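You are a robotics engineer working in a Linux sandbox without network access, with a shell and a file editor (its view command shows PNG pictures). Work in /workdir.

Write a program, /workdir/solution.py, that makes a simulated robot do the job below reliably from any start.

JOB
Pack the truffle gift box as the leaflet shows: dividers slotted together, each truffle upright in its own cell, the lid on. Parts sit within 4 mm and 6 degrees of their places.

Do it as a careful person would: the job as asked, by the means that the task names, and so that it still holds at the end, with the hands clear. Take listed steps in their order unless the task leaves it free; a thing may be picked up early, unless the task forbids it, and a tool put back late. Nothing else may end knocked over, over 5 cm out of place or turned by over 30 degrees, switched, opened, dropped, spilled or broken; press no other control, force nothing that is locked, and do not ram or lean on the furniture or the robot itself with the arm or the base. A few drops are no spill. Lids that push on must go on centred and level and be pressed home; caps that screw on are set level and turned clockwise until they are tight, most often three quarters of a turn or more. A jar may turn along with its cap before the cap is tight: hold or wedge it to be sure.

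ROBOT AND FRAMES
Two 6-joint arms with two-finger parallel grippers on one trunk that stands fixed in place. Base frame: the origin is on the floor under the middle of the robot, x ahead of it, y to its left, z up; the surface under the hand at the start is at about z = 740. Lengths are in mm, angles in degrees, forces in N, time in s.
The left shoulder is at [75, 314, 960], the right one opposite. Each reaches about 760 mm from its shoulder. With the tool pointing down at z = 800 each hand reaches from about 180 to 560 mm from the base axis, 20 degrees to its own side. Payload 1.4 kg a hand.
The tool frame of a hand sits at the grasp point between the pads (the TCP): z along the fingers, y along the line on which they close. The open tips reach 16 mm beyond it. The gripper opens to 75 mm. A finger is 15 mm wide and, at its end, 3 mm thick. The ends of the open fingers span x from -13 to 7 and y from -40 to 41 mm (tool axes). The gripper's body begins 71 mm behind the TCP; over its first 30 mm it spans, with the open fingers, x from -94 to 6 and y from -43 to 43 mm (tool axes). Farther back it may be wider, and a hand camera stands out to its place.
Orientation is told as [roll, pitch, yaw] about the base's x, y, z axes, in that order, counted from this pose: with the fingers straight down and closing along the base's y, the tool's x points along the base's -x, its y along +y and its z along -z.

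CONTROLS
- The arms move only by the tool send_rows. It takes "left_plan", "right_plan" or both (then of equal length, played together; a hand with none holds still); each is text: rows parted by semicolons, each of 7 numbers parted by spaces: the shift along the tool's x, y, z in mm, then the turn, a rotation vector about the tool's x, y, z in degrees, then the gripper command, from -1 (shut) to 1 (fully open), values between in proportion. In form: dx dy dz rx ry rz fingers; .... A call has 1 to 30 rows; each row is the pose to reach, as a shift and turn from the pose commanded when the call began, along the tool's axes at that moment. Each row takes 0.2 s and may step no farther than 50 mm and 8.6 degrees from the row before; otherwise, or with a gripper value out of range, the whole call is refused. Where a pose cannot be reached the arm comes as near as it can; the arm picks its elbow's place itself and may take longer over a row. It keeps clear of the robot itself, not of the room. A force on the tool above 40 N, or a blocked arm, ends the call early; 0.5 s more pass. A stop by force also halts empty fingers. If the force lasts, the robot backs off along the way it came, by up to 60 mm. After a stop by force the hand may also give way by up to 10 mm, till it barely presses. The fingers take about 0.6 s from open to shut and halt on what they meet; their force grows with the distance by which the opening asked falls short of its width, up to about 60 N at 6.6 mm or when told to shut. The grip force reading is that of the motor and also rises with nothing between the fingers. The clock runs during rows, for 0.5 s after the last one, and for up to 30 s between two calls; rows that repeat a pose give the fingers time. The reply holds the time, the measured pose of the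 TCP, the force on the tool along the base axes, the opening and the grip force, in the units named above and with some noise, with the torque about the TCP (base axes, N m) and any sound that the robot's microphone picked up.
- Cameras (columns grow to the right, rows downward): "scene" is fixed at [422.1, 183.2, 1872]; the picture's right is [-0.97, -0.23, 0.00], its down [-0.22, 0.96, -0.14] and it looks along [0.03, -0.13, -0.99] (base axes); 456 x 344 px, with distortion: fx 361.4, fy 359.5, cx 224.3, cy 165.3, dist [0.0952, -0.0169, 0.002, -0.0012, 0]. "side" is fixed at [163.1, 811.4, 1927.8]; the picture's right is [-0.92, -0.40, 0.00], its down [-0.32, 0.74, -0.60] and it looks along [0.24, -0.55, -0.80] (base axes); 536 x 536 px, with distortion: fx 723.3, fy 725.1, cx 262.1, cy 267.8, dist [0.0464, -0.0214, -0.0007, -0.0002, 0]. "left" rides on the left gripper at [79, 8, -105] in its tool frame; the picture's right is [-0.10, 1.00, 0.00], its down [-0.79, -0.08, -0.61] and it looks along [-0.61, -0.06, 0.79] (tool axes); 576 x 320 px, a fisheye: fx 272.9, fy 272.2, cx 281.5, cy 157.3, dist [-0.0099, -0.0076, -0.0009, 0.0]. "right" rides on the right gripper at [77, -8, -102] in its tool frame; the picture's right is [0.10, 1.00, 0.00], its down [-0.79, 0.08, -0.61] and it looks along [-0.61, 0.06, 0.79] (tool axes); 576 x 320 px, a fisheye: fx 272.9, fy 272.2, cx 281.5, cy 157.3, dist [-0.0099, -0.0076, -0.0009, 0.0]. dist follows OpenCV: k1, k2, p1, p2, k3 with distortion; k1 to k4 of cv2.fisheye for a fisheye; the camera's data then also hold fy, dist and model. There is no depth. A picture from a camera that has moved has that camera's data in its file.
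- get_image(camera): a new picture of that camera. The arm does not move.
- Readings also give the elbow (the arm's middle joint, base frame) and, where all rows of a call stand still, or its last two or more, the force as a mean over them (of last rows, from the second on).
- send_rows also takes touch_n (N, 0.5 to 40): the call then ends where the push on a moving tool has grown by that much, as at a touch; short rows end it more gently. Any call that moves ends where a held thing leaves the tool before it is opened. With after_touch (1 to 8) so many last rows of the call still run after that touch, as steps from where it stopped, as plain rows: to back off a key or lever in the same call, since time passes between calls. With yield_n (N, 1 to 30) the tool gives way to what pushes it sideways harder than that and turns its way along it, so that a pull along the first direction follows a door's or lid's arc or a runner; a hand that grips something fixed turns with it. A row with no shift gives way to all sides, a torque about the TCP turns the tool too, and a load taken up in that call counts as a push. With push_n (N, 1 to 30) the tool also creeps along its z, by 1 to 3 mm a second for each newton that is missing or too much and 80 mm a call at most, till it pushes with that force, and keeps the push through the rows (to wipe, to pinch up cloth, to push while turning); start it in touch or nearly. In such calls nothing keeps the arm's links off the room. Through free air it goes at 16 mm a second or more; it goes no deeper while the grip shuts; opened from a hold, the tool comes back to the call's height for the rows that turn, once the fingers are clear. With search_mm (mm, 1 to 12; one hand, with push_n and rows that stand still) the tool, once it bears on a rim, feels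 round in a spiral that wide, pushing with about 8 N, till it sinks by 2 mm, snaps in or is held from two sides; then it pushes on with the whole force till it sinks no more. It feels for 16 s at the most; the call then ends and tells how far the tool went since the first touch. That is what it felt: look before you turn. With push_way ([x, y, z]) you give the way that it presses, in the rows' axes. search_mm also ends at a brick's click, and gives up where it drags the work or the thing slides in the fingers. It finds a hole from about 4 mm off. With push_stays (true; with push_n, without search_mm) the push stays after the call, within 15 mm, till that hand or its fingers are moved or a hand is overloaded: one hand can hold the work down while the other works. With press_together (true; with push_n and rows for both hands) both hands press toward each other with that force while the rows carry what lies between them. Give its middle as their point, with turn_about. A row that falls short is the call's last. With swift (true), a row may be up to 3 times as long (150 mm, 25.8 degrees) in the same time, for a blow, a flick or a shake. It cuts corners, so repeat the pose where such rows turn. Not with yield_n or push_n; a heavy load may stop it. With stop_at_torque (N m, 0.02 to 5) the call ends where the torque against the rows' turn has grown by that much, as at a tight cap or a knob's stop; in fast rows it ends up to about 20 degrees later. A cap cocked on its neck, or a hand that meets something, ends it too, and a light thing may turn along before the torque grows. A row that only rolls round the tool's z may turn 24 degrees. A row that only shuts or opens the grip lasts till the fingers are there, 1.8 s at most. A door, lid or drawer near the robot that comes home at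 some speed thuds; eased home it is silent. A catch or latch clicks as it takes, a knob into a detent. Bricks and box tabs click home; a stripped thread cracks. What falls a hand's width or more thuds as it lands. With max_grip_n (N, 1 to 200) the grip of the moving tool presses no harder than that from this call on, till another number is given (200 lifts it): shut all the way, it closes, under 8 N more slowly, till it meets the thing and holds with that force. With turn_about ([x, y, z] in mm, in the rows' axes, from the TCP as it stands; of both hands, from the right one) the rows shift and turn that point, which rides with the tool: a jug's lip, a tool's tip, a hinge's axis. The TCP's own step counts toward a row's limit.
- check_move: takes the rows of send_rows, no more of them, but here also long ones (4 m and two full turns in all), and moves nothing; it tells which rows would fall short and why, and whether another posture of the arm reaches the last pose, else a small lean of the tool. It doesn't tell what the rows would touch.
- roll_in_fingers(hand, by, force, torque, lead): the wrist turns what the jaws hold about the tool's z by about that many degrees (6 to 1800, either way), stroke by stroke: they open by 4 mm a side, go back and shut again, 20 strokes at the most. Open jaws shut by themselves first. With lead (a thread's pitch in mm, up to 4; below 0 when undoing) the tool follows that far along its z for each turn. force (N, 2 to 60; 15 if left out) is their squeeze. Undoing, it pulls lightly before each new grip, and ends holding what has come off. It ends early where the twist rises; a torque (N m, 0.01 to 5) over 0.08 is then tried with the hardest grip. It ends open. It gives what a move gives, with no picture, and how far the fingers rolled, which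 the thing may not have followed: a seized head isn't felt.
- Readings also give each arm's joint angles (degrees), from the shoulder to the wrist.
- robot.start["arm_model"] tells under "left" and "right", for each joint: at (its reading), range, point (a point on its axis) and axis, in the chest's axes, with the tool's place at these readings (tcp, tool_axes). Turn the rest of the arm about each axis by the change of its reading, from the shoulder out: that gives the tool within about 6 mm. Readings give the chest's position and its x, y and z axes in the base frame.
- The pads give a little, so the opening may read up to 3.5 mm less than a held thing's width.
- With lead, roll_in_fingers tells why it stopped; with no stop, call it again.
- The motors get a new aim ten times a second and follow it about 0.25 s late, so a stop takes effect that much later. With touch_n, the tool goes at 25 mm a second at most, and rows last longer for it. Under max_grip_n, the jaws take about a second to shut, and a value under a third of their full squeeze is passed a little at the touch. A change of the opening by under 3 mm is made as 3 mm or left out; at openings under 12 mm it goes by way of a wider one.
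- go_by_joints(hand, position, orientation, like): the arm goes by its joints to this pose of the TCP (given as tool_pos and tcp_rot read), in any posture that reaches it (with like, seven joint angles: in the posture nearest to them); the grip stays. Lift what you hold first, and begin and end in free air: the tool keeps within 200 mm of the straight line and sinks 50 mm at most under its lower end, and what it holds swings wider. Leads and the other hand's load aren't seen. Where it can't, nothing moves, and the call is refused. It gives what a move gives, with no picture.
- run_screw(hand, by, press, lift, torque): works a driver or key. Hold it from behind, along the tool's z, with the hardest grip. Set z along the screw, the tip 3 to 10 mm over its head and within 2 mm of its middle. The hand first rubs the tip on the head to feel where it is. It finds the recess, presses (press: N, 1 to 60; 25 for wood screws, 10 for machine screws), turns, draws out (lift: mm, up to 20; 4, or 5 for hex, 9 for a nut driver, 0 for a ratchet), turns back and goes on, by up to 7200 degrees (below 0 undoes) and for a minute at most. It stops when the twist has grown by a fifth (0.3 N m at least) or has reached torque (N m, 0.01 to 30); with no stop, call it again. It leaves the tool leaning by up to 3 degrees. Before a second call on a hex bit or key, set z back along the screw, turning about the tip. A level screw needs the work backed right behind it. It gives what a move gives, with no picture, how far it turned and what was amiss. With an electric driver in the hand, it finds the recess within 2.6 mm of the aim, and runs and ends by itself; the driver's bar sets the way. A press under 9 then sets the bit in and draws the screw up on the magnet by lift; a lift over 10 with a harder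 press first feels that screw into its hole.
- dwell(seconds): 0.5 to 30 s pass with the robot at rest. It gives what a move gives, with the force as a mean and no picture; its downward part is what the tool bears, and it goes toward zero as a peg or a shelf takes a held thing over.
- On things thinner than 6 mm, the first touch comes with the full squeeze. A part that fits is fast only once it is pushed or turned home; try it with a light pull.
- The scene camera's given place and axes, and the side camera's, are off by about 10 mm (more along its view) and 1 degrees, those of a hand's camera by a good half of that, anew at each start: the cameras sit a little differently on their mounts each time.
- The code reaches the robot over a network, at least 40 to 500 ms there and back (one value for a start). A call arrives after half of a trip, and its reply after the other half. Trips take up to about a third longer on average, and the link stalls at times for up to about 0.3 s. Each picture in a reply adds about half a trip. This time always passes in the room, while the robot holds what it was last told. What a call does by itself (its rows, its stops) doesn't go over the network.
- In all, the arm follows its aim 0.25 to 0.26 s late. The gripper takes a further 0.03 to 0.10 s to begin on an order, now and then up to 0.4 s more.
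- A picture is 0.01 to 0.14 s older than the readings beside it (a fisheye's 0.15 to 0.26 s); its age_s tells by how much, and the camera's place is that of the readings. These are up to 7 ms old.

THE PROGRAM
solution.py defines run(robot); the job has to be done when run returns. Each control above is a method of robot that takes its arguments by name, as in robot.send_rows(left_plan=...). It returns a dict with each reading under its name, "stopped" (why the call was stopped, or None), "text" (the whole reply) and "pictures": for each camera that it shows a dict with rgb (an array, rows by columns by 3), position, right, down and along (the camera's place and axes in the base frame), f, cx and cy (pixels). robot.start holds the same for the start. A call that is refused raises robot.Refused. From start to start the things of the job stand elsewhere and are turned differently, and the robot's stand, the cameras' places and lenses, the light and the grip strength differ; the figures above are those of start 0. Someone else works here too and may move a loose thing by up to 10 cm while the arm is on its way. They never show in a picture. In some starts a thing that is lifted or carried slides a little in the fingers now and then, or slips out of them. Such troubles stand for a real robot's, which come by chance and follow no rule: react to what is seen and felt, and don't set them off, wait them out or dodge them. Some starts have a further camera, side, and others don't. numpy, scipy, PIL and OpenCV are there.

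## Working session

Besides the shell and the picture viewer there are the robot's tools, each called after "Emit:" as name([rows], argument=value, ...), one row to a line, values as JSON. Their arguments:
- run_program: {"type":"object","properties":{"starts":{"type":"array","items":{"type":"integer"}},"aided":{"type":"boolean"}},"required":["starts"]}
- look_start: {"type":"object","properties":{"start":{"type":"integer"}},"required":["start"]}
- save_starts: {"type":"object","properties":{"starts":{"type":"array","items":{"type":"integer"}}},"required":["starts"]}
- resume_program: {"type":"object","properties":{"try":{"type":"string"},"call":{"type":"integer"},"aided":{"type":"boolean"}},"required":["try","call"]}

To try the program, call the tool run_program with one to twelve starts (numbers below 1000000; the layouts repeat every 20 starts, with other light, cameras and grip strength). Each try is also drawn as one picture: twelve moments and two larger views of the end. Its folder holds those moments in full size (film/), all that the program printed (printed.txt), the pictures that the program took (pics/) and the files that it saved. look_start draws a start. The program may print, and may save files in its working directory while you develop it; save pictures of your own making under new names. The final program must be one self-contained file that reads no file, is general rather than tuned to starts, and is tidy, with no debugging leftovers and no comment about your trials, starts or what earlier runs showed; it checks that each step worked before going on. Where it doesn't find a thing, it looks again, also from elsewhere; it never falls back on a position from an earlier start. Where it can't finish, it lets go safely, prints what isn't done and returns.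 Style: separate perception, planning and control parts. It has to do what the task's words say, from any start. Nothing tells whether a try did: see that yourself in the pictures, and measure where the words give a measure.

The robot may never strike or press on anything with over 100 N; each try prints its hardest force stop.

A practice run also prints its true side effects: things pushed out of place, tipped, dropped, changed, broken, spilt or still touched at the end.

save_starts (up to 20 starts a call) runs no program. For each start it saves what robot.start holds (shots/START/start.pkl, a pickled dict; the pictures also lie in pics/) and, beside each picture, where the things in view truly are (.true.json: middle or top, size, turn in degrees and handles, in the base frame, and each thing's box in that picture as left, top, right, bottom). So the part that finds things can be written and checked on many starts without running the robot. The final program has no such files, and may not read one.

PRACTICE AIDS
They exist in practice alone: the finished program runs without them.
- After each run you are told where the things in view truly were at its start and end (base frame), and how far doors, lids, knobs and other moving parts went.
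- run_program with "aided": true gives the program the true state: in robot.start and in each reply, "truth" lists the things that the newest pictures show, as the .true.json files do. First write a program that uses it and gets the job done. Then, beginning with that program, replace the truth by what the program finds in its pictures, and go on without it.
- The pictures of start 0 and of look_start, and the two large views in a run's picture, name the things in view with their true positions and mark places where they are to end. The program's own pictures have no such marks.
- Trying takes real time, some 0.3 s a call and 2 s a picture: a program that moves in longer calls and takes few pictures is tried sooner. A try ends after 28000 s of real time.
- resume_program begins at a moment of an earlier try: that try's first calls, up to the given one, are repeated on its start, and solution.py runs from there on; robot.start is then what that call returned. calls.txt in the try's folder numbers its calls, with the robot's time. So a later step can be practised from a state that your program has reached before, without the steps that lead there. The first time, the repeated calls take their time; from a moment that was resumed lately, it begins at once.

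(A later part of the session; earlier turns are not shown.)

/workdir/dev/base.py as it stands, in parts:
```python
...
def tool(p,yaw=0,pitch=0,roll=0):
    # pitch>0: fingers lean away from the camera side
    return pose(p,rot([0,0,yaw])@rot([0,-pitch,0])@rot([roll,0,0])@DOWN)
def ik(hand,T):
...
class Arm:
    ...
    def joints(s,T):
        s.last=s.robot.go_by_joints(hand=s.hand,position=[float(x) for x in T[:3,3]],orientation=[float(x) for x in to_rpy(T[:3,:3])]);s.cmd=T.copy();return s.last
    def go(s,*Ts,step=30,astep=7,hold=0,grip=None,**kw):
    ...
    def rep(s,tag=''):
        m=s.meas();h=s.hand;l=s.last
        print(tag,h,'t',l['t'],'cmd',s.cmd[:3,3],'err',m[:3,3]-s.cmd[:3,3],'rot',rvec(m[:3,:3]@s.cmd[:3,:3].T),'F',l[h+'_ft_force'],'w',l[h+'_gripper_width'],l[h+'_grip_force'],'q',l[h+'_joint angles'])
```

```bash
cd /workdir; ls runs/002_start0 runs/002_start0/pics | head -80; head -c 6000 runs/002_start0/printed.txt; cat runs/002_start0/calls.txt | cut -c1-200 | head -20
```

```text
runs/002_start0:
calls.txt
film
film.png
pics
printed.txt
solution.py

runs/002_start0/pics:
000_left.json
000_left.png
000_right.json
000_right.png
000_scene.json
000_scene.png
000_side.json
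000_side.png
003_left.json
003_left.png
005_left.json
005_left.png
008_left.json
008_left.png
010_left.json
010_left.png
012_left.json
012_left.png
014_left.json
014_left.png
017_left.json
017_left.png
019_left.json
019_left.png
021_left.json
021_left.png
024_left.json
024_left.png
026_right.json
026_right.png
028_right.json
028_right.png
031_right.json
031_right.png
033_right.json
033_right.png
036_right.json
036_right.png
038_right.json
038_right.png
040_right.json
040_right.png
043_right.json
043_right.png
045_right.json
045_right.png
047_right.json
047_right.png
050_right.json
050_right.png
t: 1.2
left_tool_pos: [400.5, 351.5, 901.4]
left_tcp_rot: [0.5, -20.2, -0.2]
left_ft_force: [-1.0, 1.0, 1.3]
left_wrist_torque: [0.01, 0.06, 0.0]
left_gripper_width: 74.9
left_grip_force: 0.0
left_joint angles: [-8.8, 9.4, 0.0, 112.5, 38.1, 87.4, -8.4]
left_elbow: [121.9, 309.9, 1220.0]
right_tool_pos: [287.0, -421.2, 960.8]
right_tcp_rot: [-0.5, 0.0, -0.3]
right_ft_force: [0.7, -0.5, -0.7]
right_wrist_torque: [-0.01, 0.02, -0.01]
right_gripper_width: 74.9
right_grip_force: 0.1
right_joint angles: [-23.9, 5.3, 0.0, 103.4, 71.1, 90.5, -23.5]
right_elbow: [101.0, -318.0, 1223.0]
chest position: [-0.2, -0.2, 960.0]
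chest axes: [[1.0, -0.0001, 0.0], [0.0001, 1.0, 0.0], [0.0, 0.0, 1.0]]
['stopped', 'text', 't', 'left_tool_pos', 'left_tcp_rot', 'left_ft_force', 'left_wrist_torque', 'left_gripper_width', 'left_grip_force', 'left_joint angles', 'left_elbow', 'right_tool_pos', 'right_tcp_rot', 'right_ft_force', 'right_wrist_torque', 'right_gripper_width', 'right_grip_force', 'right_joint angles', 'right_elbow', 'chest position', 'chest axes', 'truth', 'pictures'] []
 left t 1.2 cmd [400. 350. 900.] err [0.5 1.5 1.4] rot [ 0.47 -0.2  -0.03] F [-1.0, 1.0, 1.3] w 74.9 0.0 q [-8.8, 9.4, 0.0, 112.5, 38.1, 87.4, -8.4]
t: 2.5
left_tool_pos: [472.9, 350.0, 850.3]
left_tcp_rot: [-0.1, -10.3, -0.1]
left_ft_force: [-5.0, -0.3, 0.7]
left_wrist_torque: [0.01, 0.0, 0.02]
left_gripper_width: 74.9
left_grip_force: 0.0
left_joint angles: [-6.8, 36.3, 0.0, 85.4, 48.0, 88.6, -6.7]
left_elbow: [235.0, 321.0, 1172.9]
right_tool_pos: [287.0, -421.0, 960.8]
right_tcp_rot: [-0.5, 0.0, -0.3]
right_ft_force: [0.5, -0.1, 1.2]
right_wrist_torque: [0.01, 0.0, 0.01]
right_gripper_width: 74.9
right_grip_force: 0.0
right_joint angles: [-23.9, 5.3, 0.0, 103.4, 71.1, 90.5, -23.5]
right_elbow: [101.0, -318.0, 1223.0]
left joints allow a turn about the tool's z of: [110.0, -130.0]
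chest position: [-0.2, -0.2, 960.0]
chest axes: [[1.0, 0.0, 0.0], [0.0, 1.0, 0.0], [0.0, 0.0, 1.0]]
['stopped', 'text', 't', 'left_tool_pos', 'left_tcp_rot', 'left_ft_force', 'left_wrist_torque', 'left_gripper_width', 'left_grip_force', 'left_joint angles', 'left_elbow', 'right_tool_pos', 'right_tcp_rot', 'right_ft_force', 'right_wrist_torque', 'right_gripper_width', 'right_grip_force', 'right_joint angles', 'right_elbow', "left joints allow a turn about the tool's z of", 'chest position', 'chest axes', 'truth', 'pictures'] []
 left t 2.5 cmd [470. 350. 850.] err [2.9 0.  0.3] rot [-0.1  -0.3  -0.12] F [-5.0, -0.3, 0.7] w 74.9 0.0 q [-6.8, 36.3, 0.0, 85.4, 48.0, 88.6, -6.7]
taken
['stopped', 'text', 'taken', 'truth', 'pictures'] ['left']
[{'name': 'gift box', 'centre': [569.0, -40.0, 759.0], 'size': [177.0, 135.0, 39.0], 'yaw': -92.0, 'tilt': 0, 'foot_top_z': [740.0, 779.0]}, {'name': 'long divider', 'centre': [658.0, 350.0, 759.0], 'size': [166.0, 2.0, 22.0], 'yaw': -90.0, 'tilt': 0, 'foot_top_z': [748.0, 770.0]}, {'name': 'long divider', 'centre': [698.0, 350.0, 759.0], 'size': [166.0, 2.0, 22.0], 'yaw': -90.0, 'tilt': 0, 'foot_top_z': [748.0, 770.0]}, {'name': 'short divider', 'centre': [448.0, -275.0, 759.0], 'size': [122.0, 2.0, 22.0], 'yaw': -90.0, 'tilt': 0, 'foot_top_z': [748.0, 770.0]}, {'name': 'short divider', 'centre': [483.0, -275.0, 759.0], 'size': [122.0, 2.0, 22.0], 'yaw': -90.0, 'tilt': 0, 'foot_top_z': [748.0, 770.0]}, {'name': 'short divider', 'centre': [518.0, -275.0, 759.0], 'size': [122.0, 2.0, 22.0], 'yaw': -90.0, 'tilt': 0, 'foot_top_z': [748.0, 770.0]}, {'name': 'carob truffle', 'centre': [468.0, 437.0, 763.0], 'size': [30.0, 30.0, 30.0], 'yaw': -90.0, 'tilt': 0, 'foot_top_z': [748.0, 778.0]}, {'name': 'carob truffle', 'centre': [468.0, 379.0, 763.0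], 'size': [30.0, 30.0, 30.0], 'yaw': -90.0, 'tilt': 0, 'foot_top_z': [748.0, 778.0]}, {'name': 'carob truffle', 'centre': [468.0, 321.0, 763.0], 'size': [30.0, 30.0, 30.0], 'yaw': -90.0, 'tilt': 0, 'foot_top_z': [748.0, 778.0]}, {'name': 'carob truffle', 'centre': [468.0, 263.0, 763.0], 'size': [30.0, 30.0, 30.0], 'yaw': -90.0, 'tilt': 0, 'foot_top_z': [748.0, 778.0]}, {'name': 'coconut truffle', 'centre': [528.0, 437.0, 763.0], 'size': [30.0, 30.0, 30.0], 'yaw': -90.0, 'tilt': 0, 'foot_top_z': [748.0, 778.0]}, {'name': 'coconut truffle', 'centre': [528.0, 379.0, 763.0], 'size': [30.0, 30.0, 30.0], 'yaw': -90.0, 'tilt': 0, 'foot_top_z': [748.0, 778.0]}, {'name': 'coconut truffle', 'centre': [528.0, 321.0, 763.0], 'size': [30.0, 30.0, 30.0], 'yaw': -90.0, 'tilt': 0, 'foot_top_z': [748.0, 778.0]}, {'name': 'coconut truffle', 'centre': [528.0, 263.0, 763.0], 'size': [30.0, 30.0, 30.0], 'yaw': -90.0, 'tilt': 0, 'foot_top_z': [748.0, 778.0]}, {'name': 'raspberry truffle', 'centre': [588.0, 437.0, 763.0], 'size': [30.0, 30.0, 30.0], 'yaw': -90.0, 'tilt': 0, 'foot_top_z': [748.0, 778.0]}, {'name': 'raspberry truffle', 'centre': [588.0, 379.0, 763.0], 'size': [30.0, 30.0, 30.0], 'yaw': -90.0, 'tilt': 0, 'foot_top_z': [748.0, 778.0]}]
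(array([-6.72, 39.38, 90.17, 40.52, 88.84, -6.62]), np.float64(110.50394231321962))
 left t 3.8 cmd [470. 350. 810.] err [0.6 0.8 1.2] rot [-0.1   0.   -0.02] F [0.2, -0.3, 3.0] w 74.9 0.1 q [-6.9, 39.5, 0.0, 89.8, 40.9, 88.7, -6.7]
(array([-5.49, 53.59, 60.34, 31.19, 86.86, -4.5 ]), np.float64(42.0437381905474))
 left t 5.9 cmd [640. 350. 850.] err [1.9 2.4 1.4] rot [ 0.25 -0.1  -0.13] F [6.7, 1.2, 0.4] w 74.9 0.0 q [-5.7, 54.0, 0.0, 59.3, 31.7, 86.8, -4.9]
(array([-5.46, 56.43, 69.42,  9.29, 86.15, -3.86]), np.float64(59.66974627865426))
 left t 7.2 cmd [670. 350. 810.] err [0.2 0.2 3.6] rot [ 0.43  0.1  -0.18] F [0.8, 0.0, 2.2] w 74.9 0.1 q [-5.4, 56.2, 0.0, 69.0, 10.0, 86.3, -4.2]
(array([ 1.09, 55.86, 70.55,  8.6 , 90.77,  0.77]), np.float64(62.06826934714712))
 left t 8.6 cmd [670. 290. 810.] err [-1.5 -0.6 -3.2] rot [ 0.   0.6 -0.5] F [4.7, 0.2, -2.4] w 74.9 0.1 q [1.1, 56.2, 0.0, 70.4, 9.0, 90.4, 0.4]
(array([-0.  , 32.64, 89.91, 12.44, 90.  ,  0.  ]), np.float64(109.79299058764911))
 left t 10.3 cmd [600. 300. 900.] err [ 1.5 -2.9 -1. ] rot [-0.07 -0.    1 1.2 s go_by_joints
2 2.5 s send_rows
3 2.6 s get_image
4 3.8 s send_rows
5 3.9 s get_image
6 5.9 s send_rows
7 6.1 s get_image
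8 7.2 s send_rows
9 7.4 s get_image
10 8.6 s send_rows
11 8.7 s get_image
12 10.3 s send_rows
13 10.4 s get_image
14 12.4 s send_rows
15 12.5 s get_image
16 14.5 s send_rows
17 14.8 s get_image
18 16.5 s send_rows
19 16.6 s get_image
20 19.2 s send_rows
```

View /workdir/runs/002_start0/film.png

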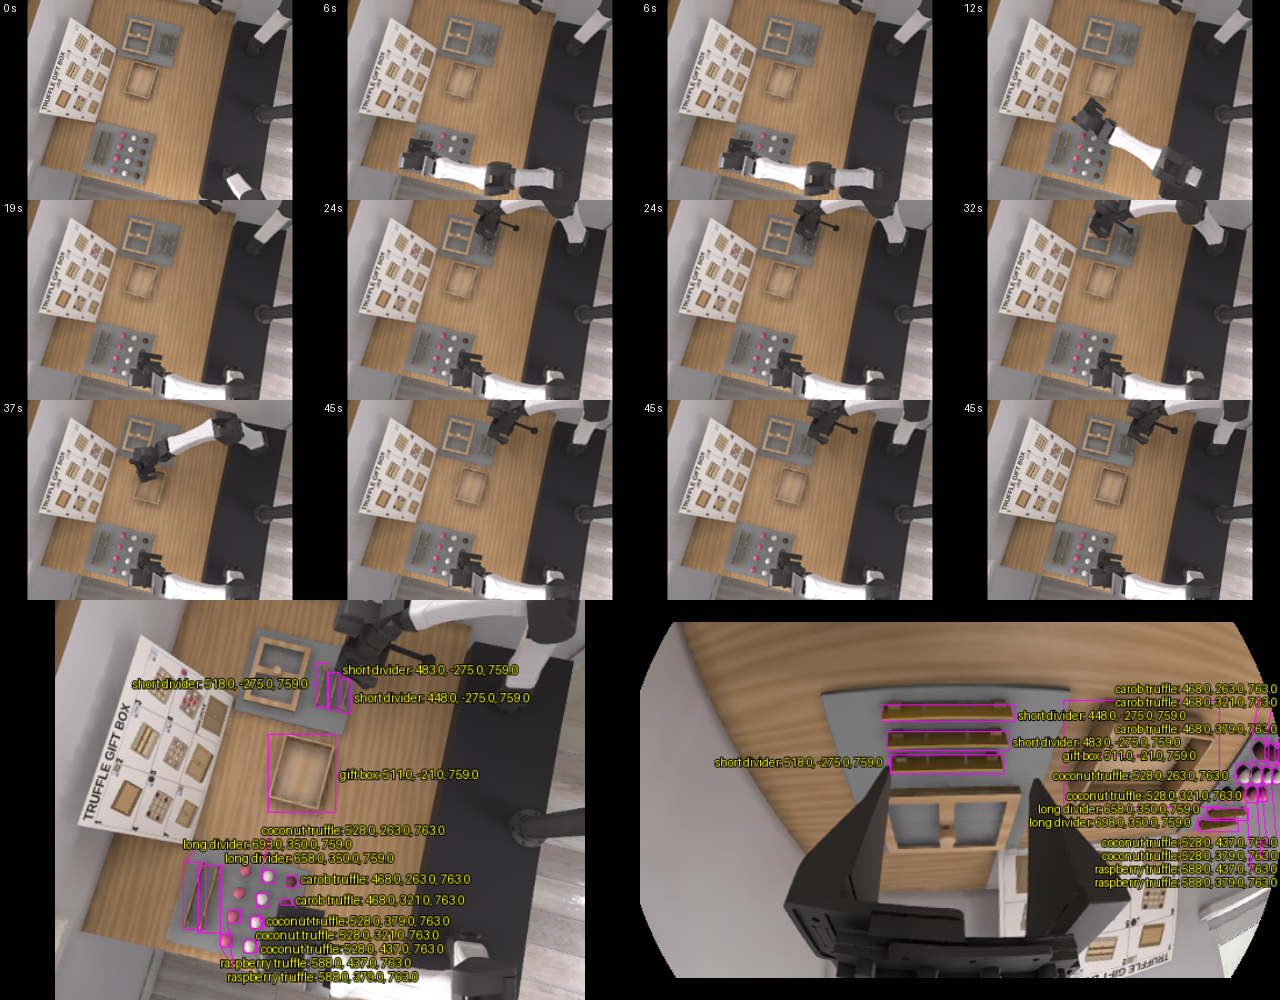

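```bash
cd /workdir; cat > dev/mont.py <<'E'
import sys,cv2,numpy as np,glob,os
# mont.py out scale cols files...
out,sc,cols=sys.argv[1],float(sys.argv[2]),int(sys.argv[3])
ims=[]
for f in sys.argv[4:]:
    im=cv2.imread(f)
    if im.shape[:2]==(320,576): im=im[::-1,::-1]
    im=cv2.resize(im,None,fx=sc,fy=sc,interpolation=cv2.INTER_CUBIC if sc>1 else cv2.INTER_AREA)
    cv2.putText(im,os.path.basename(f)[:-4],(4,14),0,0.5,(0,255,255),1);ims.append(im)
H=max(i.shape[0] for i in ims);W=max(i.shape[1] for i in ims)
ims=[cv2.copyMakeBorder(i,0,H-i.shape[0],0,W-i.shape[1],0) for i in ims]
while len(ims)%cols: ims.append(ims[0]*0)
cv2.imwrite(out,np.vstack([np.hstack(ims[i:i+cols]) for i in range(0,len(ims),cols)]))
E
cd runs/002_start0/pics; python3 /workdir/dev/mont.py /tmp/a.png 1.6 2 005_left.png 008_left.png 010_left.png 012_left.png 019_left.png 021_left.png;  python3 /workdir/dev/mont.py /tmp/b.png 1.6 2 028_right.png 033_right.png 036_right.png 043_right.png 045_right.png 047_right.png
```

```text
(no output)
```

View /tmp/a.png

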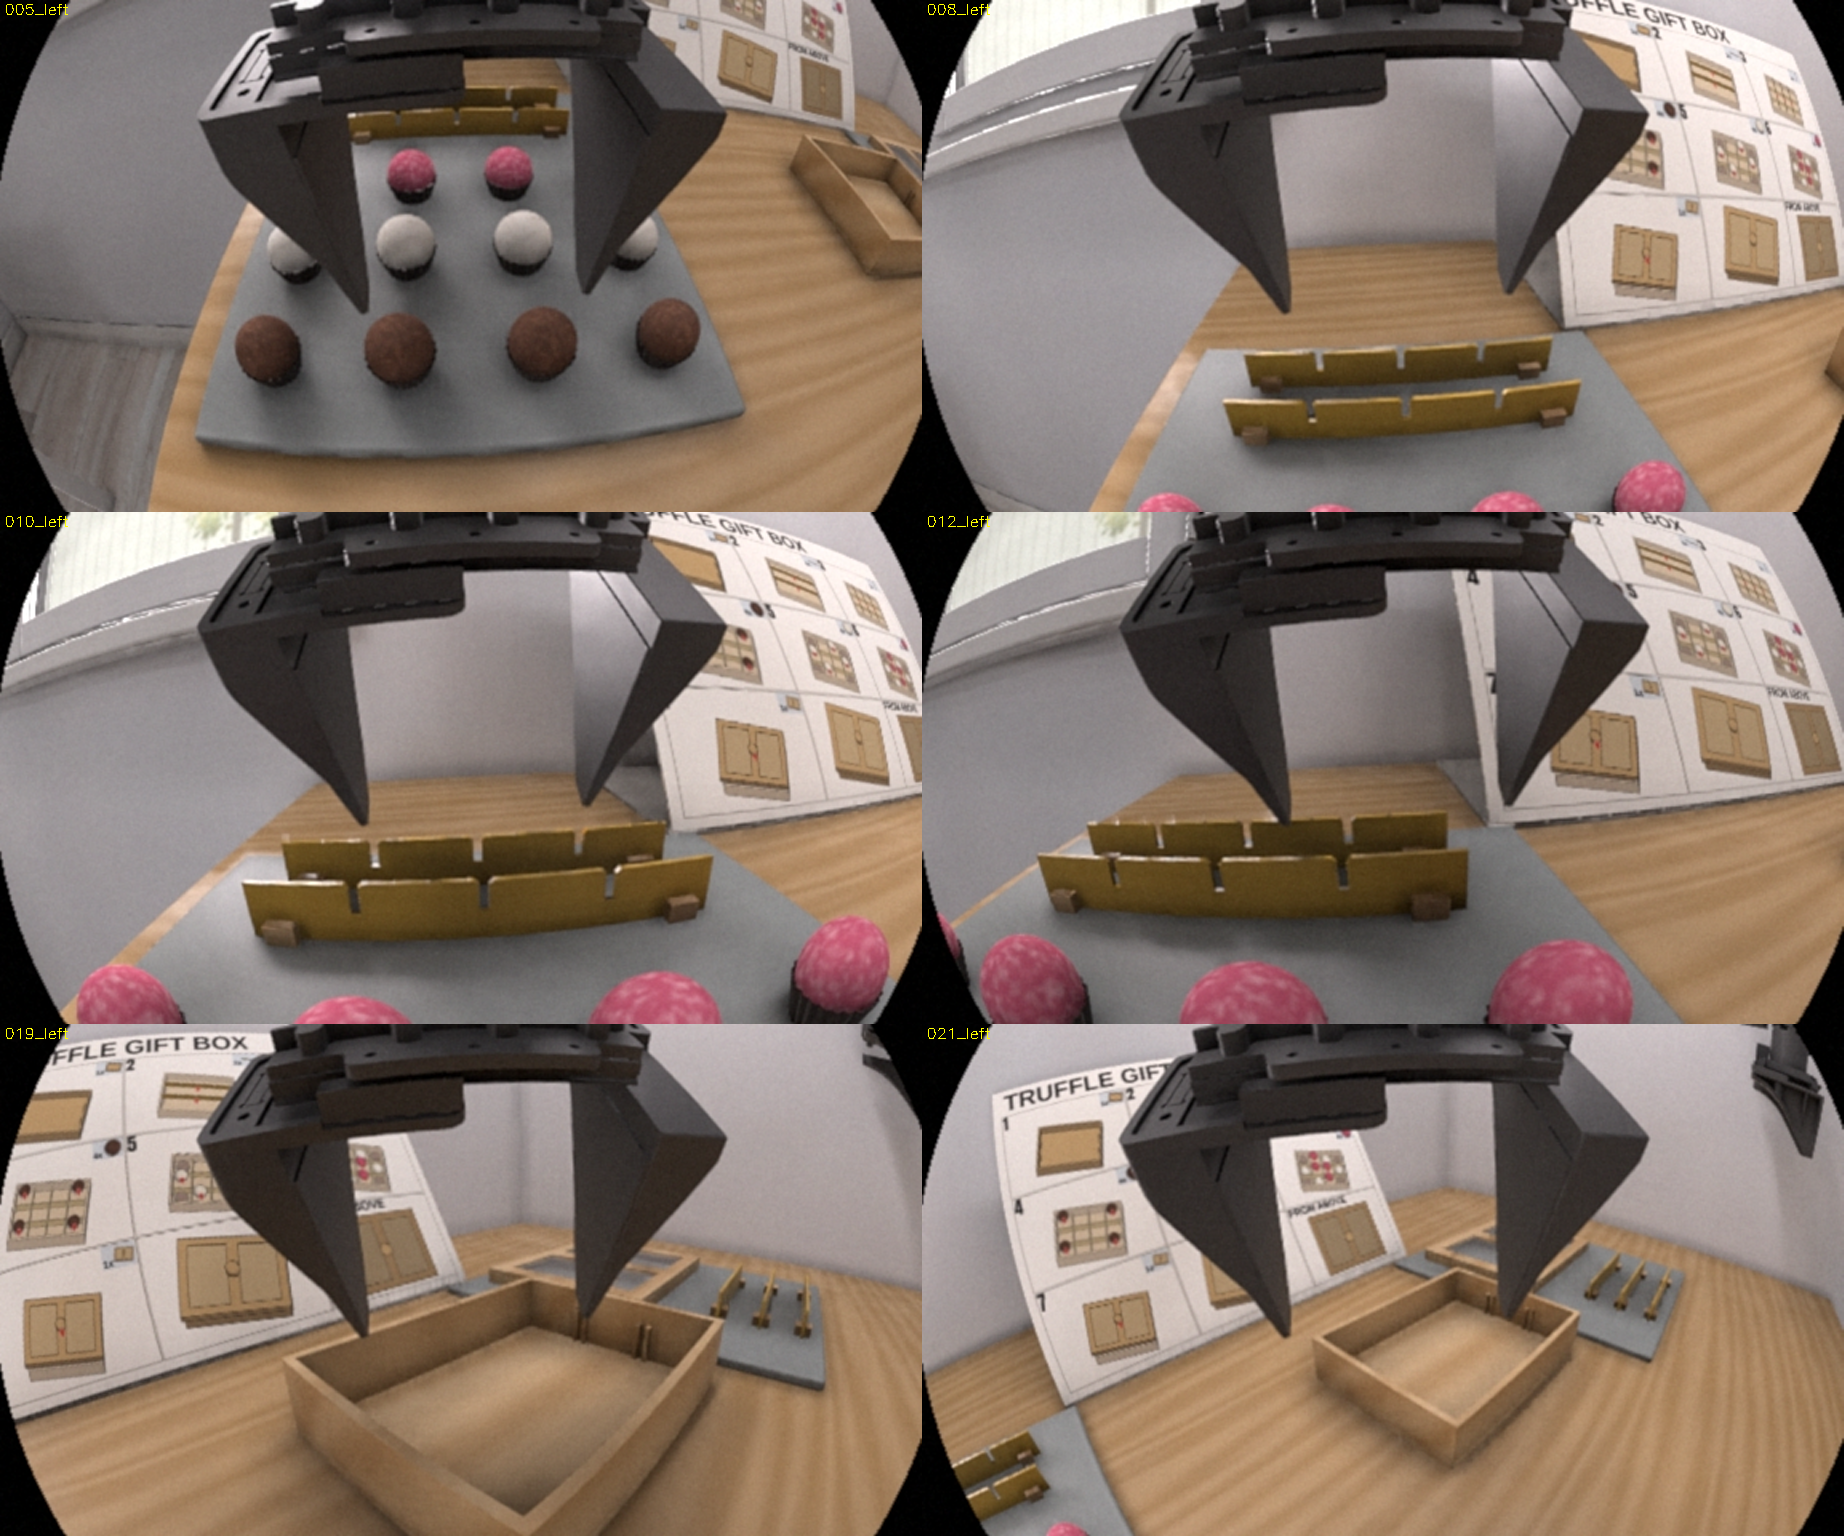

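View /tmp/b.png

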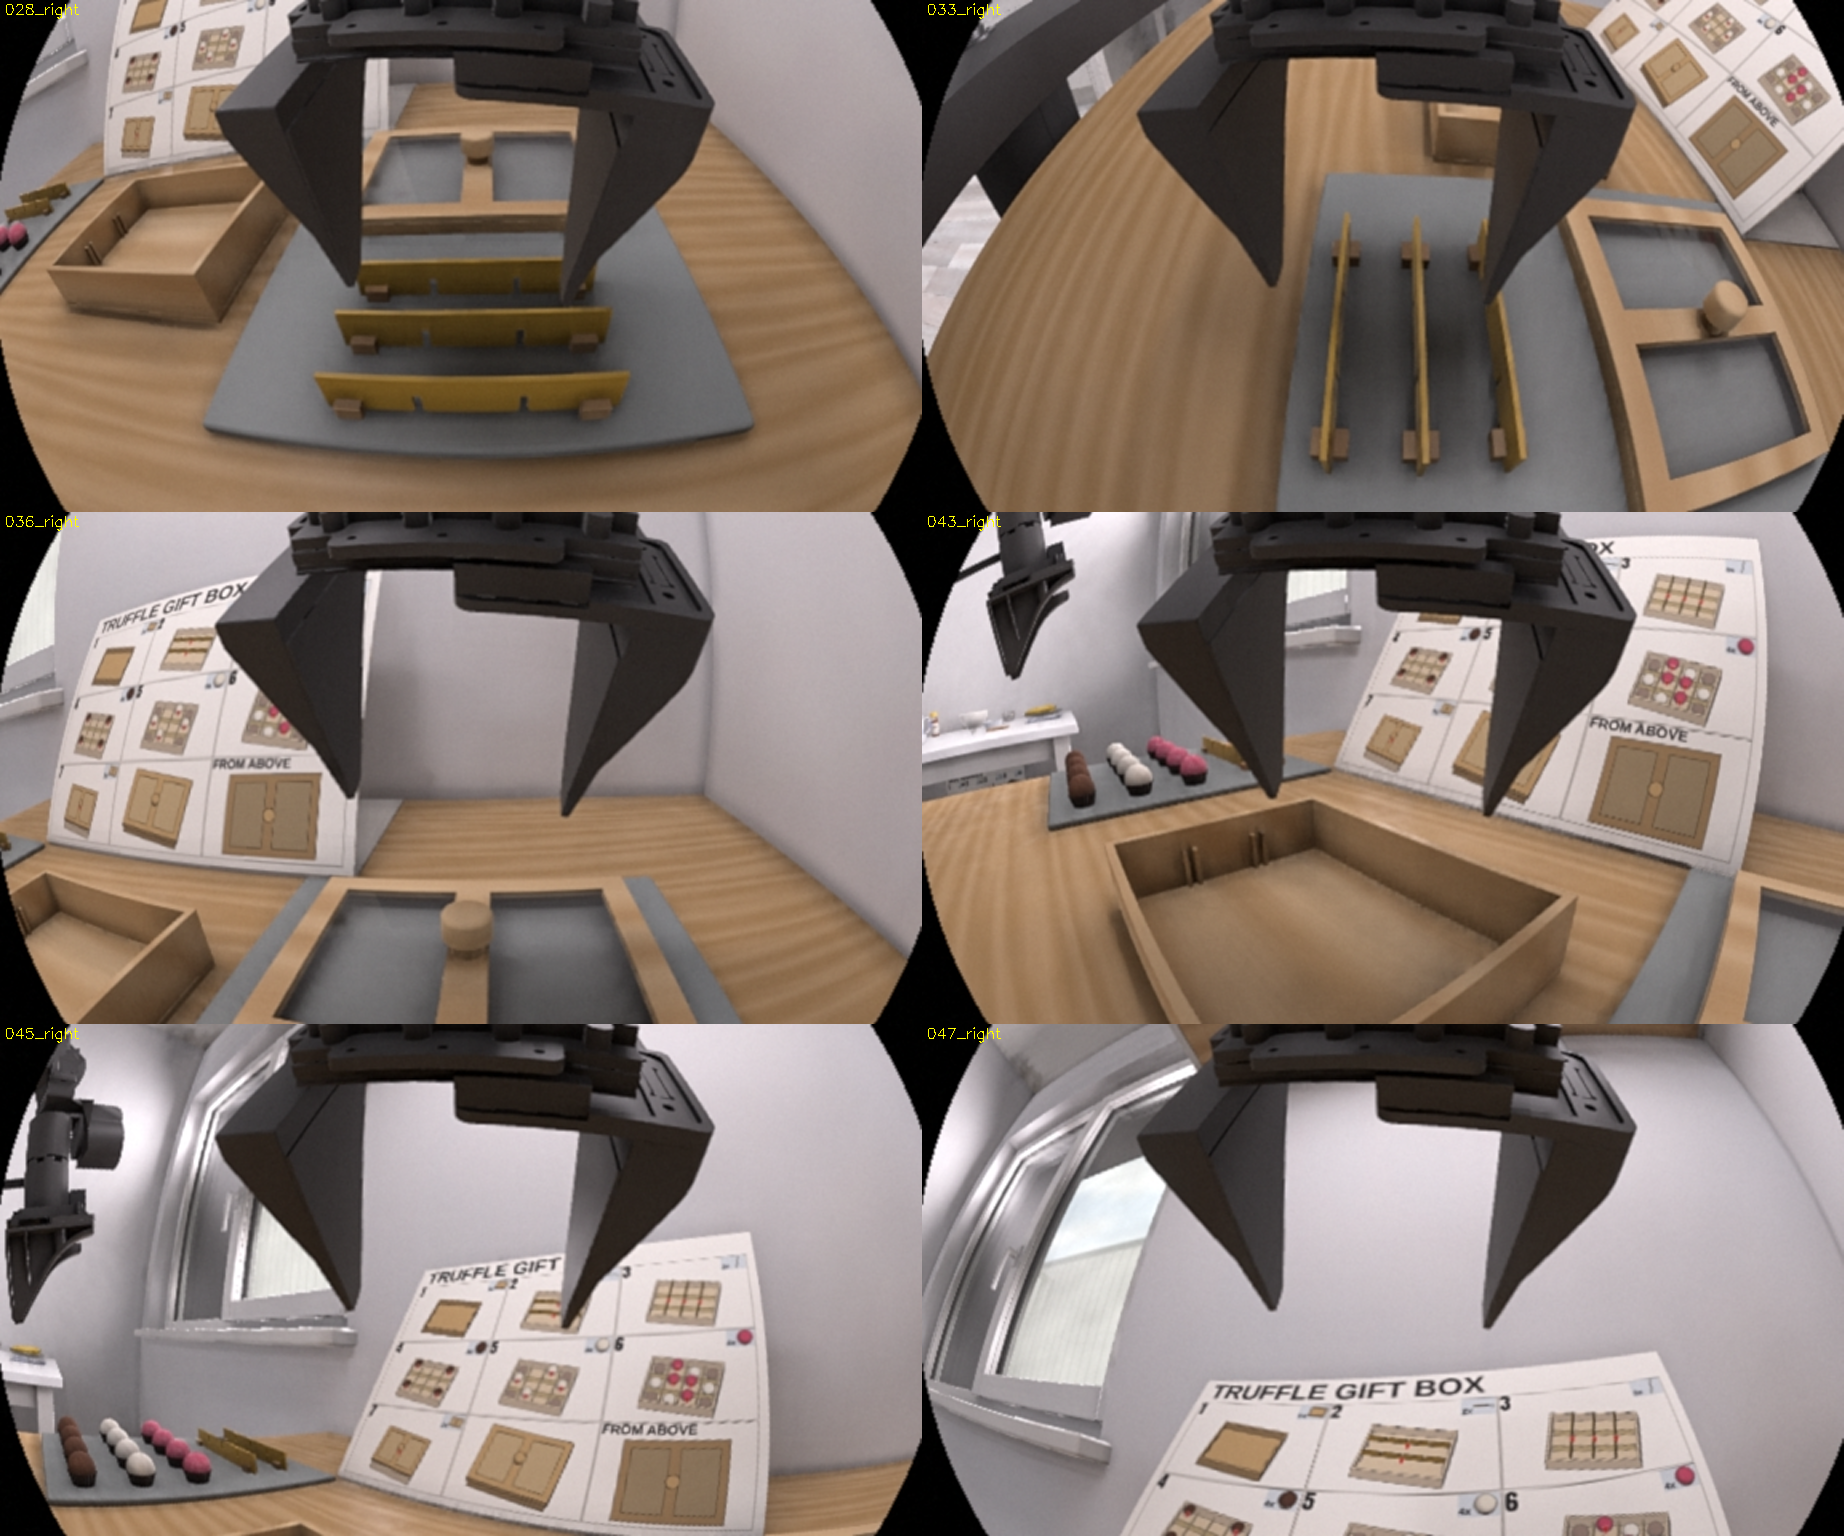

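```bash
cd /workdir; cat > dev/e2.py <<'E'
LOG=[]
def snap(robot,A,tag,cam=None):
    r=robot.get_image(camera=cam or A.hand)
    LOG.append(dict(tag=tag,hand=A.hand,cam=cam or A.hand,pic=r['pictures'][cam or A.hand],truth=r.get('truth'),read={k:v for k,v in A.last.items() if k not in('pictures','truth','text')},cmd=A.cmd.copy()))
    return r
def box(r):
    for t in r['truth']:
        if t['name']=='gift box': return t
def run(robot):
    L=Arm(robot,'left');R=Arm(robot,'right')
    L.joints(tool([400,350,900],0,10))
    for g in (1,0.5,0.1,-0.3,-0.7,-1,1):
        L.go(tool([330,250,830],0,0),grip=g,hold=4);snap(robot,L,'fing')
    for p,y,pi,ro in [([500,350,830],0,0,0),([480,350,880],0,0,0),([520,300,810],-30,5,0),([520,400,810],30,5,0),([540,350,805],-90,0,0),([530,300,830],-90,0,-10),([530,400,830],90,0,10),([560,350,830],0,20,0),([620,350,810],0,25,0),([660,350,800],0,35,0),([658,350,815],-90,0,-25),([698,350,815],-90,0,-32),([698,350,800],-90,10,-32),([698,330,800],-90,25,-32),([560,350,830],0,20,0),([500,350,830],0,0,0),([510,350,830],0,0,0),([500,350,830],0,0,0),([500,360,830],0,0,0),([500,350,830],0,0,0),([500,350,840],0,0,0),([500,350,830],0,0,0),([470,321,800],0,45,0)]:
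        T=tool(p,y,pi,ro);q,m=ik('left',T)
        if m<1: print('skip',p,y,pi,ro,m);continue
        L.go(T,hold=1);L.rep();snap(robot,L,'lmat')
    L.go(tool([450,200,880],-30,10))
    L.go(tool([500,80,850],-45,20));r=snap(robot,L,'lbox')
    L.go(tool([400,300,900],0,10))
    R.joints(tool([400,-275,900],0,10))
    for g in (1,0.5,0.1,-0.3,-0.7,-1,1):
        R.go(tool([330,-150,830],0,0),grip=g,hold=4);snap(robot,R,'fing')
    for p,y,pi,ro in [([480,-275,830],0,0,0),([470,-275,880],0,0,0),([483,-275,800],90,0,0),([483,-275,800],90,20,0),([483,-260,800],45,20,0),([483,-300,800],-45,20,0),([483,-275,800],-90,0,0),([490,-275,795],0,40,0),([560,-275,830],0,15,0),([630,-275,830],0,25,0),([640,-275,810],0,45,0),([620,-275,830],45,20,20),([620,-275,830],90,0,22)]:
        T=tool(p,y,pi,ro);q,m=ik('right',T)
        if m<1: print('skip',p,y,pi,ro,m);continue
        R.go(T,hold=1);R.rep();snap(robot,R,'rmat')
    R.go(tool([500,-150,870],30,20))
    b=box(snap(robot,R,'rbox'));print(b);c=np.array(b['centre']);yaw=b['yaw']+90
    R.go(tool([c[0],c[1],830],yaw,25));b=box(snap(robot,R,'rbox'));print(b);c=np.array(b['centre']);yaw=b['yaw']+90
    R.go(tool([c[0],c[1],830],yaw,25));R.go(tool([c[0]-20,c[1],775],yaw,20));snap(robot,R,'rbox');R.rep()
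    R.go(tool([400,-30,775],0,15),tool([335,0,775],40,10),step=10,astep=3);R.rep();print(box(snap(robot,R,'rbox')))
    R.go(tool([350,12,778],40,10),tool([360,15,850],40,10));b=box(snap(robot,R,'rbox'));print(b);c=np.array(b['centre']);yaw=b['yaw']+90
    for d,z,y,pi in [(0,830,0,0),(0,805,0,0),(30,805,0,10),(0,830,45,0),(0,830,90,0),(0,805,90,0),(40,805,90,0),(60,805,90,20),(70,805,90,35),(0,870,90,-10),(0,830,-45,0),(40,805,-60,10)]:
        a=np.radians(yaw+y);T=tool([c[0]+d*np.cos(a),c[1]+d*np.sin(a),z],yaw+y,pi);q,m=ik('right',T)
        if m<1 or abs(q[5])>116: print('skip',d,z,y,pi,m,q);continue
        R.go(T,hold=1);R.rep();snap(robot,R,'rbox')
    R.go(tool([400,-200,900],45,10))
    for d,z,y,pi in [(0,830,0,0),(0,830,-45,0),(0,830,-90,0),(0,805,-90,0),(40,805,-90,0),(60,805,-90,20),(0,830,-135,0)]:
        a=np.radians(yaw+y);T=tool([c[0]+d*np.cos(a),c[1]+d*np.sin(a),z],yaw+y,pi);q,m=ik('left',T)
        if m<1 or abs(q[5])>116: print('skip',d,z,y,pi,m,q);continue
        L.go(T,hold=1);L.rep();snap(robot,L,'lbox')
    # fingers seen by the other hand
    L.go(tool([350,100,900],0,0),grip=0.)
    R.go(tool([350,-10,900],90,50));snap(robot,R,'other')
    L.go(tool([350,100,900],-90,0));snap(robot,R,'other')
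    L.go(tool([350,100,900],0,0),grip=-1,hold=3);snap(robot,R,'other')
    L.go(tool([400,300,900],0,10))
    R.go(tool([500,-50,900],20,40),tool([680,-30,900],10,45));snap(robot,R,'leaf')
    R.go(tool([700,-100,930],0,50));snap(robot,R,'leaf')
    R.go(tool([500,-200,900],0,20))
    pickle.dump(LOG,open('log.pkl','wb'))
E
cat dev/base.py dev/e2.py > solution.py
```

```text
(no output)
```

Emit:
run_program(starts=[0], aided=true)

```text
start 0: the program ran to its end; ended at 188 s after 156 calls; force stops 0; side effects: none; picture: runs/003_start0/film.png
truly, at the start (base frame, mm): gift box middle [569.0, -40.0, 759.0], turned -92.0 degrees; long divider middle [658.0, 350.0, 759.0], turned -90.0 degrees; long divider middle [698.0, 350.0, 759.0], turned -90.0 degrees; short divider middle [448.0, -275.0, 759.0], turned -90.0 degrees; short divider middle [483.0, -275.0, 759.0], turned -90.0 degrees; short divider middle [518.0, -275.0, 759.0], turned -90.0 degrees; carob truffle middle [468.0, 437.0, 763.0], turned -90.0 degrees; carob truffle middle [468.0, 379.0, 763.0], turned -90.0 degrees; carob truffle middle [468.0, 321.0, 763.0], turned -90.0 degrees; carob truffle middle [468.0, 263.0, 763.0], turned -90.0 degrees; coconut truffle middle [528.0, 437.0, 763.0], turned -90.0 degrees; coconut truffle middle [528.0, 379.0, 763.0], turned -90.0 degrees; coconut truffle middle [528.0, 321.0, 763.0], turned -90.0 degrees; coconut truffle middle [528.0, 263.0, 763.0], turned -90.0 degrees; raspberry truffle middle [588.0, 437.0, 763.0], turned -90.0 degrees; raspberry truffle middle [588.0, 379.0, 763.0], turned -90.0 degrees
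truly, at the end (base frame, mm): gift box middle [381.0, 0.0, 759.0], turned -73.0 degrees; long divider middle [658.0, 350.0, 759.0], turned -90.0 degrees; long divider middle [698.0, 350.0, 759.0], turned -90.0 degrees; short divider middle [448.0, -275.0, 759.0], turned -90.0 degrees; short divider middle [483.0, -275.0, 759.0], turned -90.0 degrees; short divider middle [518.0, -275.0, 759.0], turned -90.0 degrees; carob truffle middle [468.0, 437.0, 763.0], turned -90.0 degrees; carob truffle middle [468.0, 379.0, 763.0], turned -90.0 degrees; carob truffle middle [468.0, 321.0, 763.0], turned -90.0 degrees; carob truffle middle [468.0, 263.0, 763.0], turned -90.0 degrees; coconut truffle middle [528.0, 437.0, 763.0], turned -90.0 degrees; coconut truffle middle [528.0, 379.0, 763.0], turned -90.0 degrees; coconut truffle middle [528.0, 321.0, 763.0], turned -90.0 degrees; coconut truffle middle [528.0, 263.0, 763.0], turned -90.0 degrees; raspberry truffle middle [588.0, 437.0, 763.0], turned -90.0 degrees; raspberry truffle middle [588.0, 379.0, 763.0], turned -90.0 degrees
.   0. 830.] err [ 1.  -1.  -0.2] rot [-0.01 -0.22 -0.3 ] F [-6.0, -5.6, 0.2] w 74.9 0.0 q [44.6, 53.7, 0.0, 60.6, 65.6, 90.2, -17.1]
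 right t 129.3 cmd [381.   0. 830.] err [-0.8 -1.7 -1.8] rot [-0.4  0.3 -0.5] F [4.1, 4.8, -0.1] w 74.9 0.1 q [47.9, 48.5, 0.0, 70.5, 61.4, 90.0, -58.6]
 right t 130.6 cmd [381.   0. 805.] err [-0.2  0.5  1.1] rot [-0.12  0.07 -0.3 ] F [-0.4, -0.3, 1.5] w 74.9 0.2 q [48.0, 50.2, 0.0, 72.7, 57.2, 90.0, -58.7]
 right t 132.1 cmd [369.31  38.25 805.  ] err [ 0.29  1.15 -0.5 ] rot [0.  0.  0.3] F [-3.9, -4.3, -0.4] w 74.9 0.0 q [52.1, 56.0, 0.0, 62.1, 61.9, 90.0, -55.2]
 right t 133.7 cmd [363.46  57.38 805.  ] err [ 0.34 -0.88 -0.2 ] rot [-0.44  0.06 -0.13] F [3.3, 3.9, -1.6] w 74.9 0.0 q [48.0, 47.0, 0.0, 78.0, 44.7, 73.2, -57.3]
 right t 135.5 cmd [360.53  66.94 805.  ] err [ 0.37 -0.94 -1.8 ] rot [-0.74  0.03 -0.13] F [3.8, 2.3, -0.9] w 74.9 0.1 q [44.4, 42.9, 0.0, 88.6, 31.2, 59.9, -57.7]
 right t 138.0 cmd [381.   0. 870.] err [ 0.4 -0.1  0.9] rot [0.19 0.06 0.2 ] F [-4.6, -6.5, -1.9] w 74.9 0.1 q [50.8, 52.9, 0.0, 55.1, 77.5, 98.1, -56.0]
 right t 143.1 cmd [381.   0. 830.] err [ 0.5 -1.1 -1.4] rot [-0.31  0.05  0.3 ] F [3.0, 3.2, -0.6] w 74.9 0.1 q [37.8, 47.3, 0.0, 72.6, 60.3, 90.2, 65.5]
 right t 144.8 cmd [410.25 -27.28 805.  ] err [-0.75  0.58 -1.  ] rot [0.06 0.35 0.27] F [3.3, 3.7, -1.1] w 74.9 0.0 q [36.1, 46.2, 0.0, 79.3, 52.8, 99.6, 78.7]
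 left t 151.4 cmd [381.   0. 830.] err [0.5 1.3 3.2] rot [-0.05 -0.54 -0.4 ] F [-2.7, 1.3, 0.8] w 74.9 0.1 q [38.3, 48.1, 0.0, 70.0, 61.4, 90.4, 55.0]
 left t 153.9 cmd [381.   0. 830.] err [0.2 0.1 1.6] rot [-0.23 -0.22  0.4 ] F [-1.0, 1.4, -0.3] w 74.9 0.0 q [41.6, 53.6, 0.0, 60.4, 65.7, 90.0, 14.0]
 left t 156.2 cmd [381.   0. 830.] err [-0.8  1.9 -0.6] rot [0.24 0.2  7.8 ] F [4.5, -3.4, 0.1] w 74.9 0.1 q [44.9, 53.4, 0.0, 61.3, 65.6, 90.0, -20.2]
 left t 157.3 cmd [381.   0. 805.] err [-0.9  1.9 24.4] rot [0.24 0.2  7.8 ] F [4.2, -4.2, -0.4] w 74.9 0.0 q [44.9, 53.4, 0.0, 61.3, 65.6, 90.0, -20.2]
 left t 158.4 cmd [392.69 -38.25 805.  ] err [-12.59  40.15  24.4 ] rot [0.24 0.2  7.8 ] F [3.7, -3.7, -0.7] w 74.9 0.1 q [44.9, 53.4, 0.0, 61.3, 65.6, 90.0, -20.2]
 left t 160.0 cmd [398.54 -57.38 805.  ] err [-9.64 40.08 24.3 ] rot [0.47 0.18 7.4 ] F [3.5, -3.3, -1.4] w 74.9 0.1 q [43.3, 39.1, 0.0, 86.5, 36.2, 82.8, -21.1]
 left t 162.8 cmd [381.   0. 830.] err [-14.9  35.1  23. ] rot [-0.32  0.26  7.5 ] F [2.9, -3.6, -0.3] w 74.9 0.1 q [46.3, 37.6, 0.0, 83.5, 58.8, 89.6, -64.1]
```

```bash
cd /workdir; ls runs/003_start0 runs/003_start0/pics/*.png | xargs -n1 basename | tr '\n' ' '; grep -n -i -E "skip|stop|name" runs/003_start0/printed.txt | cut -c1-220; tail -25 runs/003_start0/calls.txt
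```

```text
000_left.png 000_right.png 000_scene.png 000_side.png 003_left.png 006_left.png 008_left.png 010_left.png 013_left.png 015_left.png 017_left.png 020_left.png 022_left.png 024_left.png 027_left.png 029_left.png 032_left.png 034_left.png 037_left.png 039_left.png 041_left.png 044_left.png 046_left.png 048_left.png 050_left.png 053_left.png 055_left.png 057_left.png 060_left.png 063_left.png 068_right.png 071_right.png 073_right.png 075_right.png 078_right.png 080_right.png 082_right.png 085_right.png 087_right.png 090_right.png 092_right.png 094_right.png 097_right.png 099_right.png 102_right.png 104_right.png 106_right.png 109_right.png 111_right.png 113_right.png 117_right.png 121_right.png 123_right.png 125_right.png 128_right.png 130_right.png 132_right.png 135_right.png 137_right.png 139_right.png 141_right.png 143_right.png 146_right.png 148_right.png 150_right.png 154_left.png 156_left.png 159_left.png 161_left.png 163_left.png 165_left.png 167_left.png 171_right.png 173_right.png 176_right.png 179_right.png 181_right.png 003_start0: calls.txt film film.png log.pkl pics printed.txt solution.py 7:skip [530, 400, 830] 90 0 10 -6.38001924251148
11:skip [658, 350, 815] -90 0 -25 -167.22782238615957
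12:skip [698, 350, 815] -90 0 -32 -231.4380691142494
13:skip [698, 350, 800] -90 10 -32 -232.10310792563098
14:skip [698, 330, 800] -90 25 -32 -236.2498441845138
35:skip [620, -275, 830] 45 20 20 -68.35846691332074
36:skip [620, -275, 830] 90 0 22 -124.21408599120502
37:{'name': 'gift box', 'centre': [569.0, -40.0, 759.0], 'size': [177.0, 135.0, 39.0], 'yaw': -92.0, 'tilt': 0, 'foot_top_z': [740.0, 779.0]}
38:{'name': 'gift box', 'centre': [569.0, -40.0, 759.0], 'size': [177.0, 135.0, 39.0], 'yaw': -92.0, 'tilt': 0, 'foot_top_z': [740.0, 779.0]}
41:{'name': 'gift box', 'centre': [381.0, 0.0, 759.0], 'size': [177.0, 135.0, 39.0], 'yaw': -73.0, 'tilt': 0, 'foot_top_z': [740.0, 779.0]}
42:{'name': 'gift box', 'centre': [381.0, 0.0, 759.0], 'size': [177.0, 135.0, 39.0], 'yaw': -73.0, 'tilt': 0, 'foot_top_z': [740.0, 779.0]}
132 153.9 s send_rows
133 154.1 s get_image
134 156.2 s send_rows
135 156.3 s get_image
136 157.3 s send_rows
137 157.4 s get_image
138 158.4 s send_rows
139 158.5 s get_image
140 160.0 s send_rows
141 160.2 s get_image
142 162.8 s send_rows
143 162.9 s get_image
144 167.0 s send_rows
145 169.6 s send_rows
146 169.8 s get_image
147 173.1 s send_rows
148 173.3 s get_image
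149 177.2 s send_rows
150 177.4 s get_image
151 179.6 s send_rows
152 183.6 s send_rows
153 183.8 s get_image
154 185.1 s send_rows
155 185.3 s get_image
156 187.6 s send_rows
```

View /workdir/runs/003_start0/film.png

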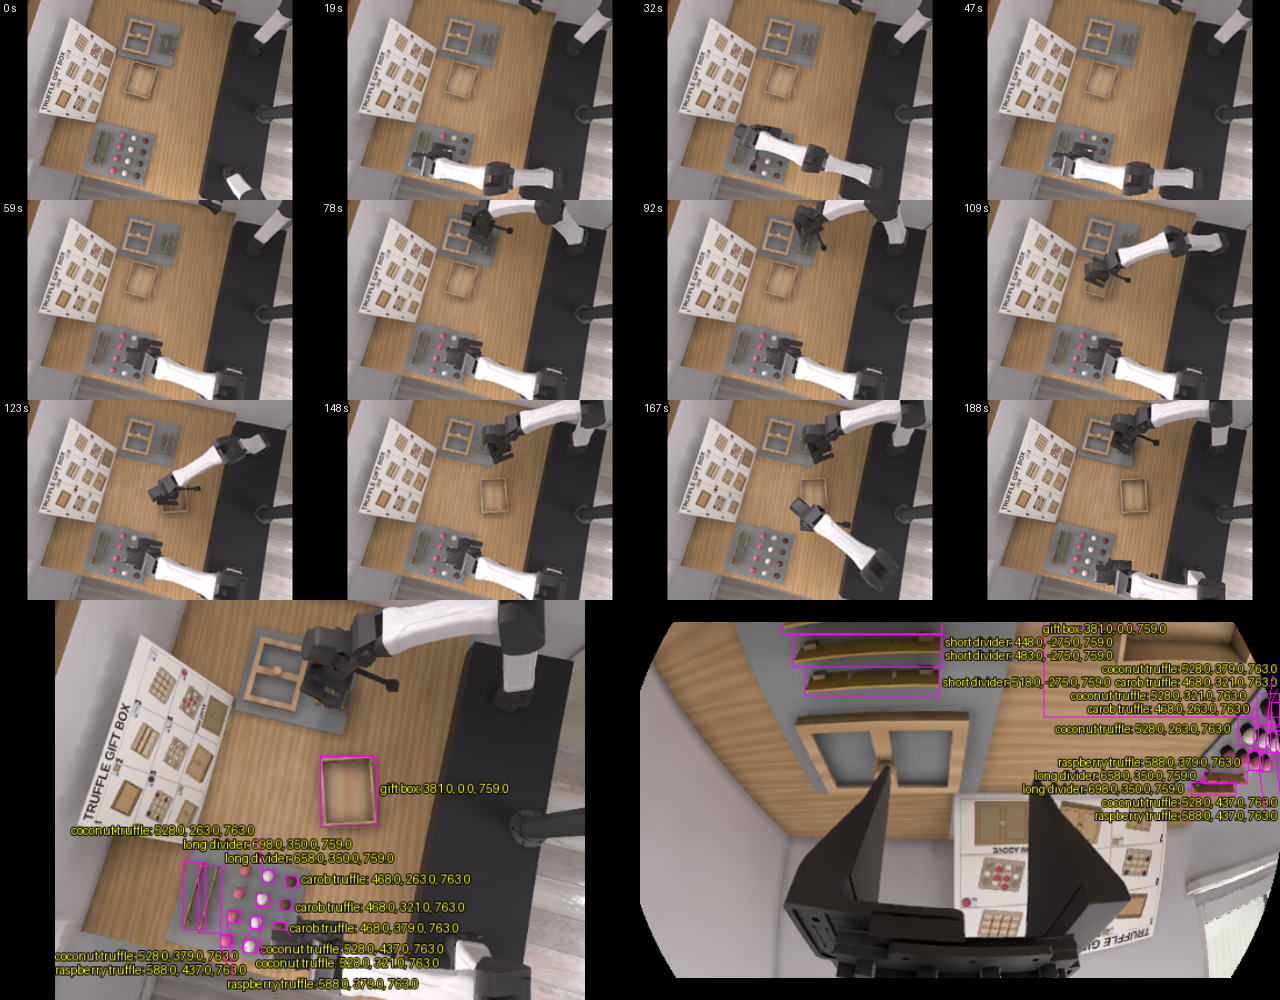

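```bash
cd /workdir; ls runs/002_start0/film; cd runs/002_start0/film; python3 /workdir/dev/mont.py /tmp/a.png 1 4 $(ls *.png | head -12); cd /workdir/runs/003_start0/pics; python3 /workdir/dev/mont.py /tmp/b.png 1.6 2 171_right.png 173_right.png 176_right.png 179_right.png 143_right.png 146_right.png
```

```text
00_0s.png
01_6s.png
02_6s.png
03_12s.png
04_19s.png
05_24s.png
06_24s.png
07_32s.png
08_37s.png
09_45s.png
10_45s.png
11_45s.png
```

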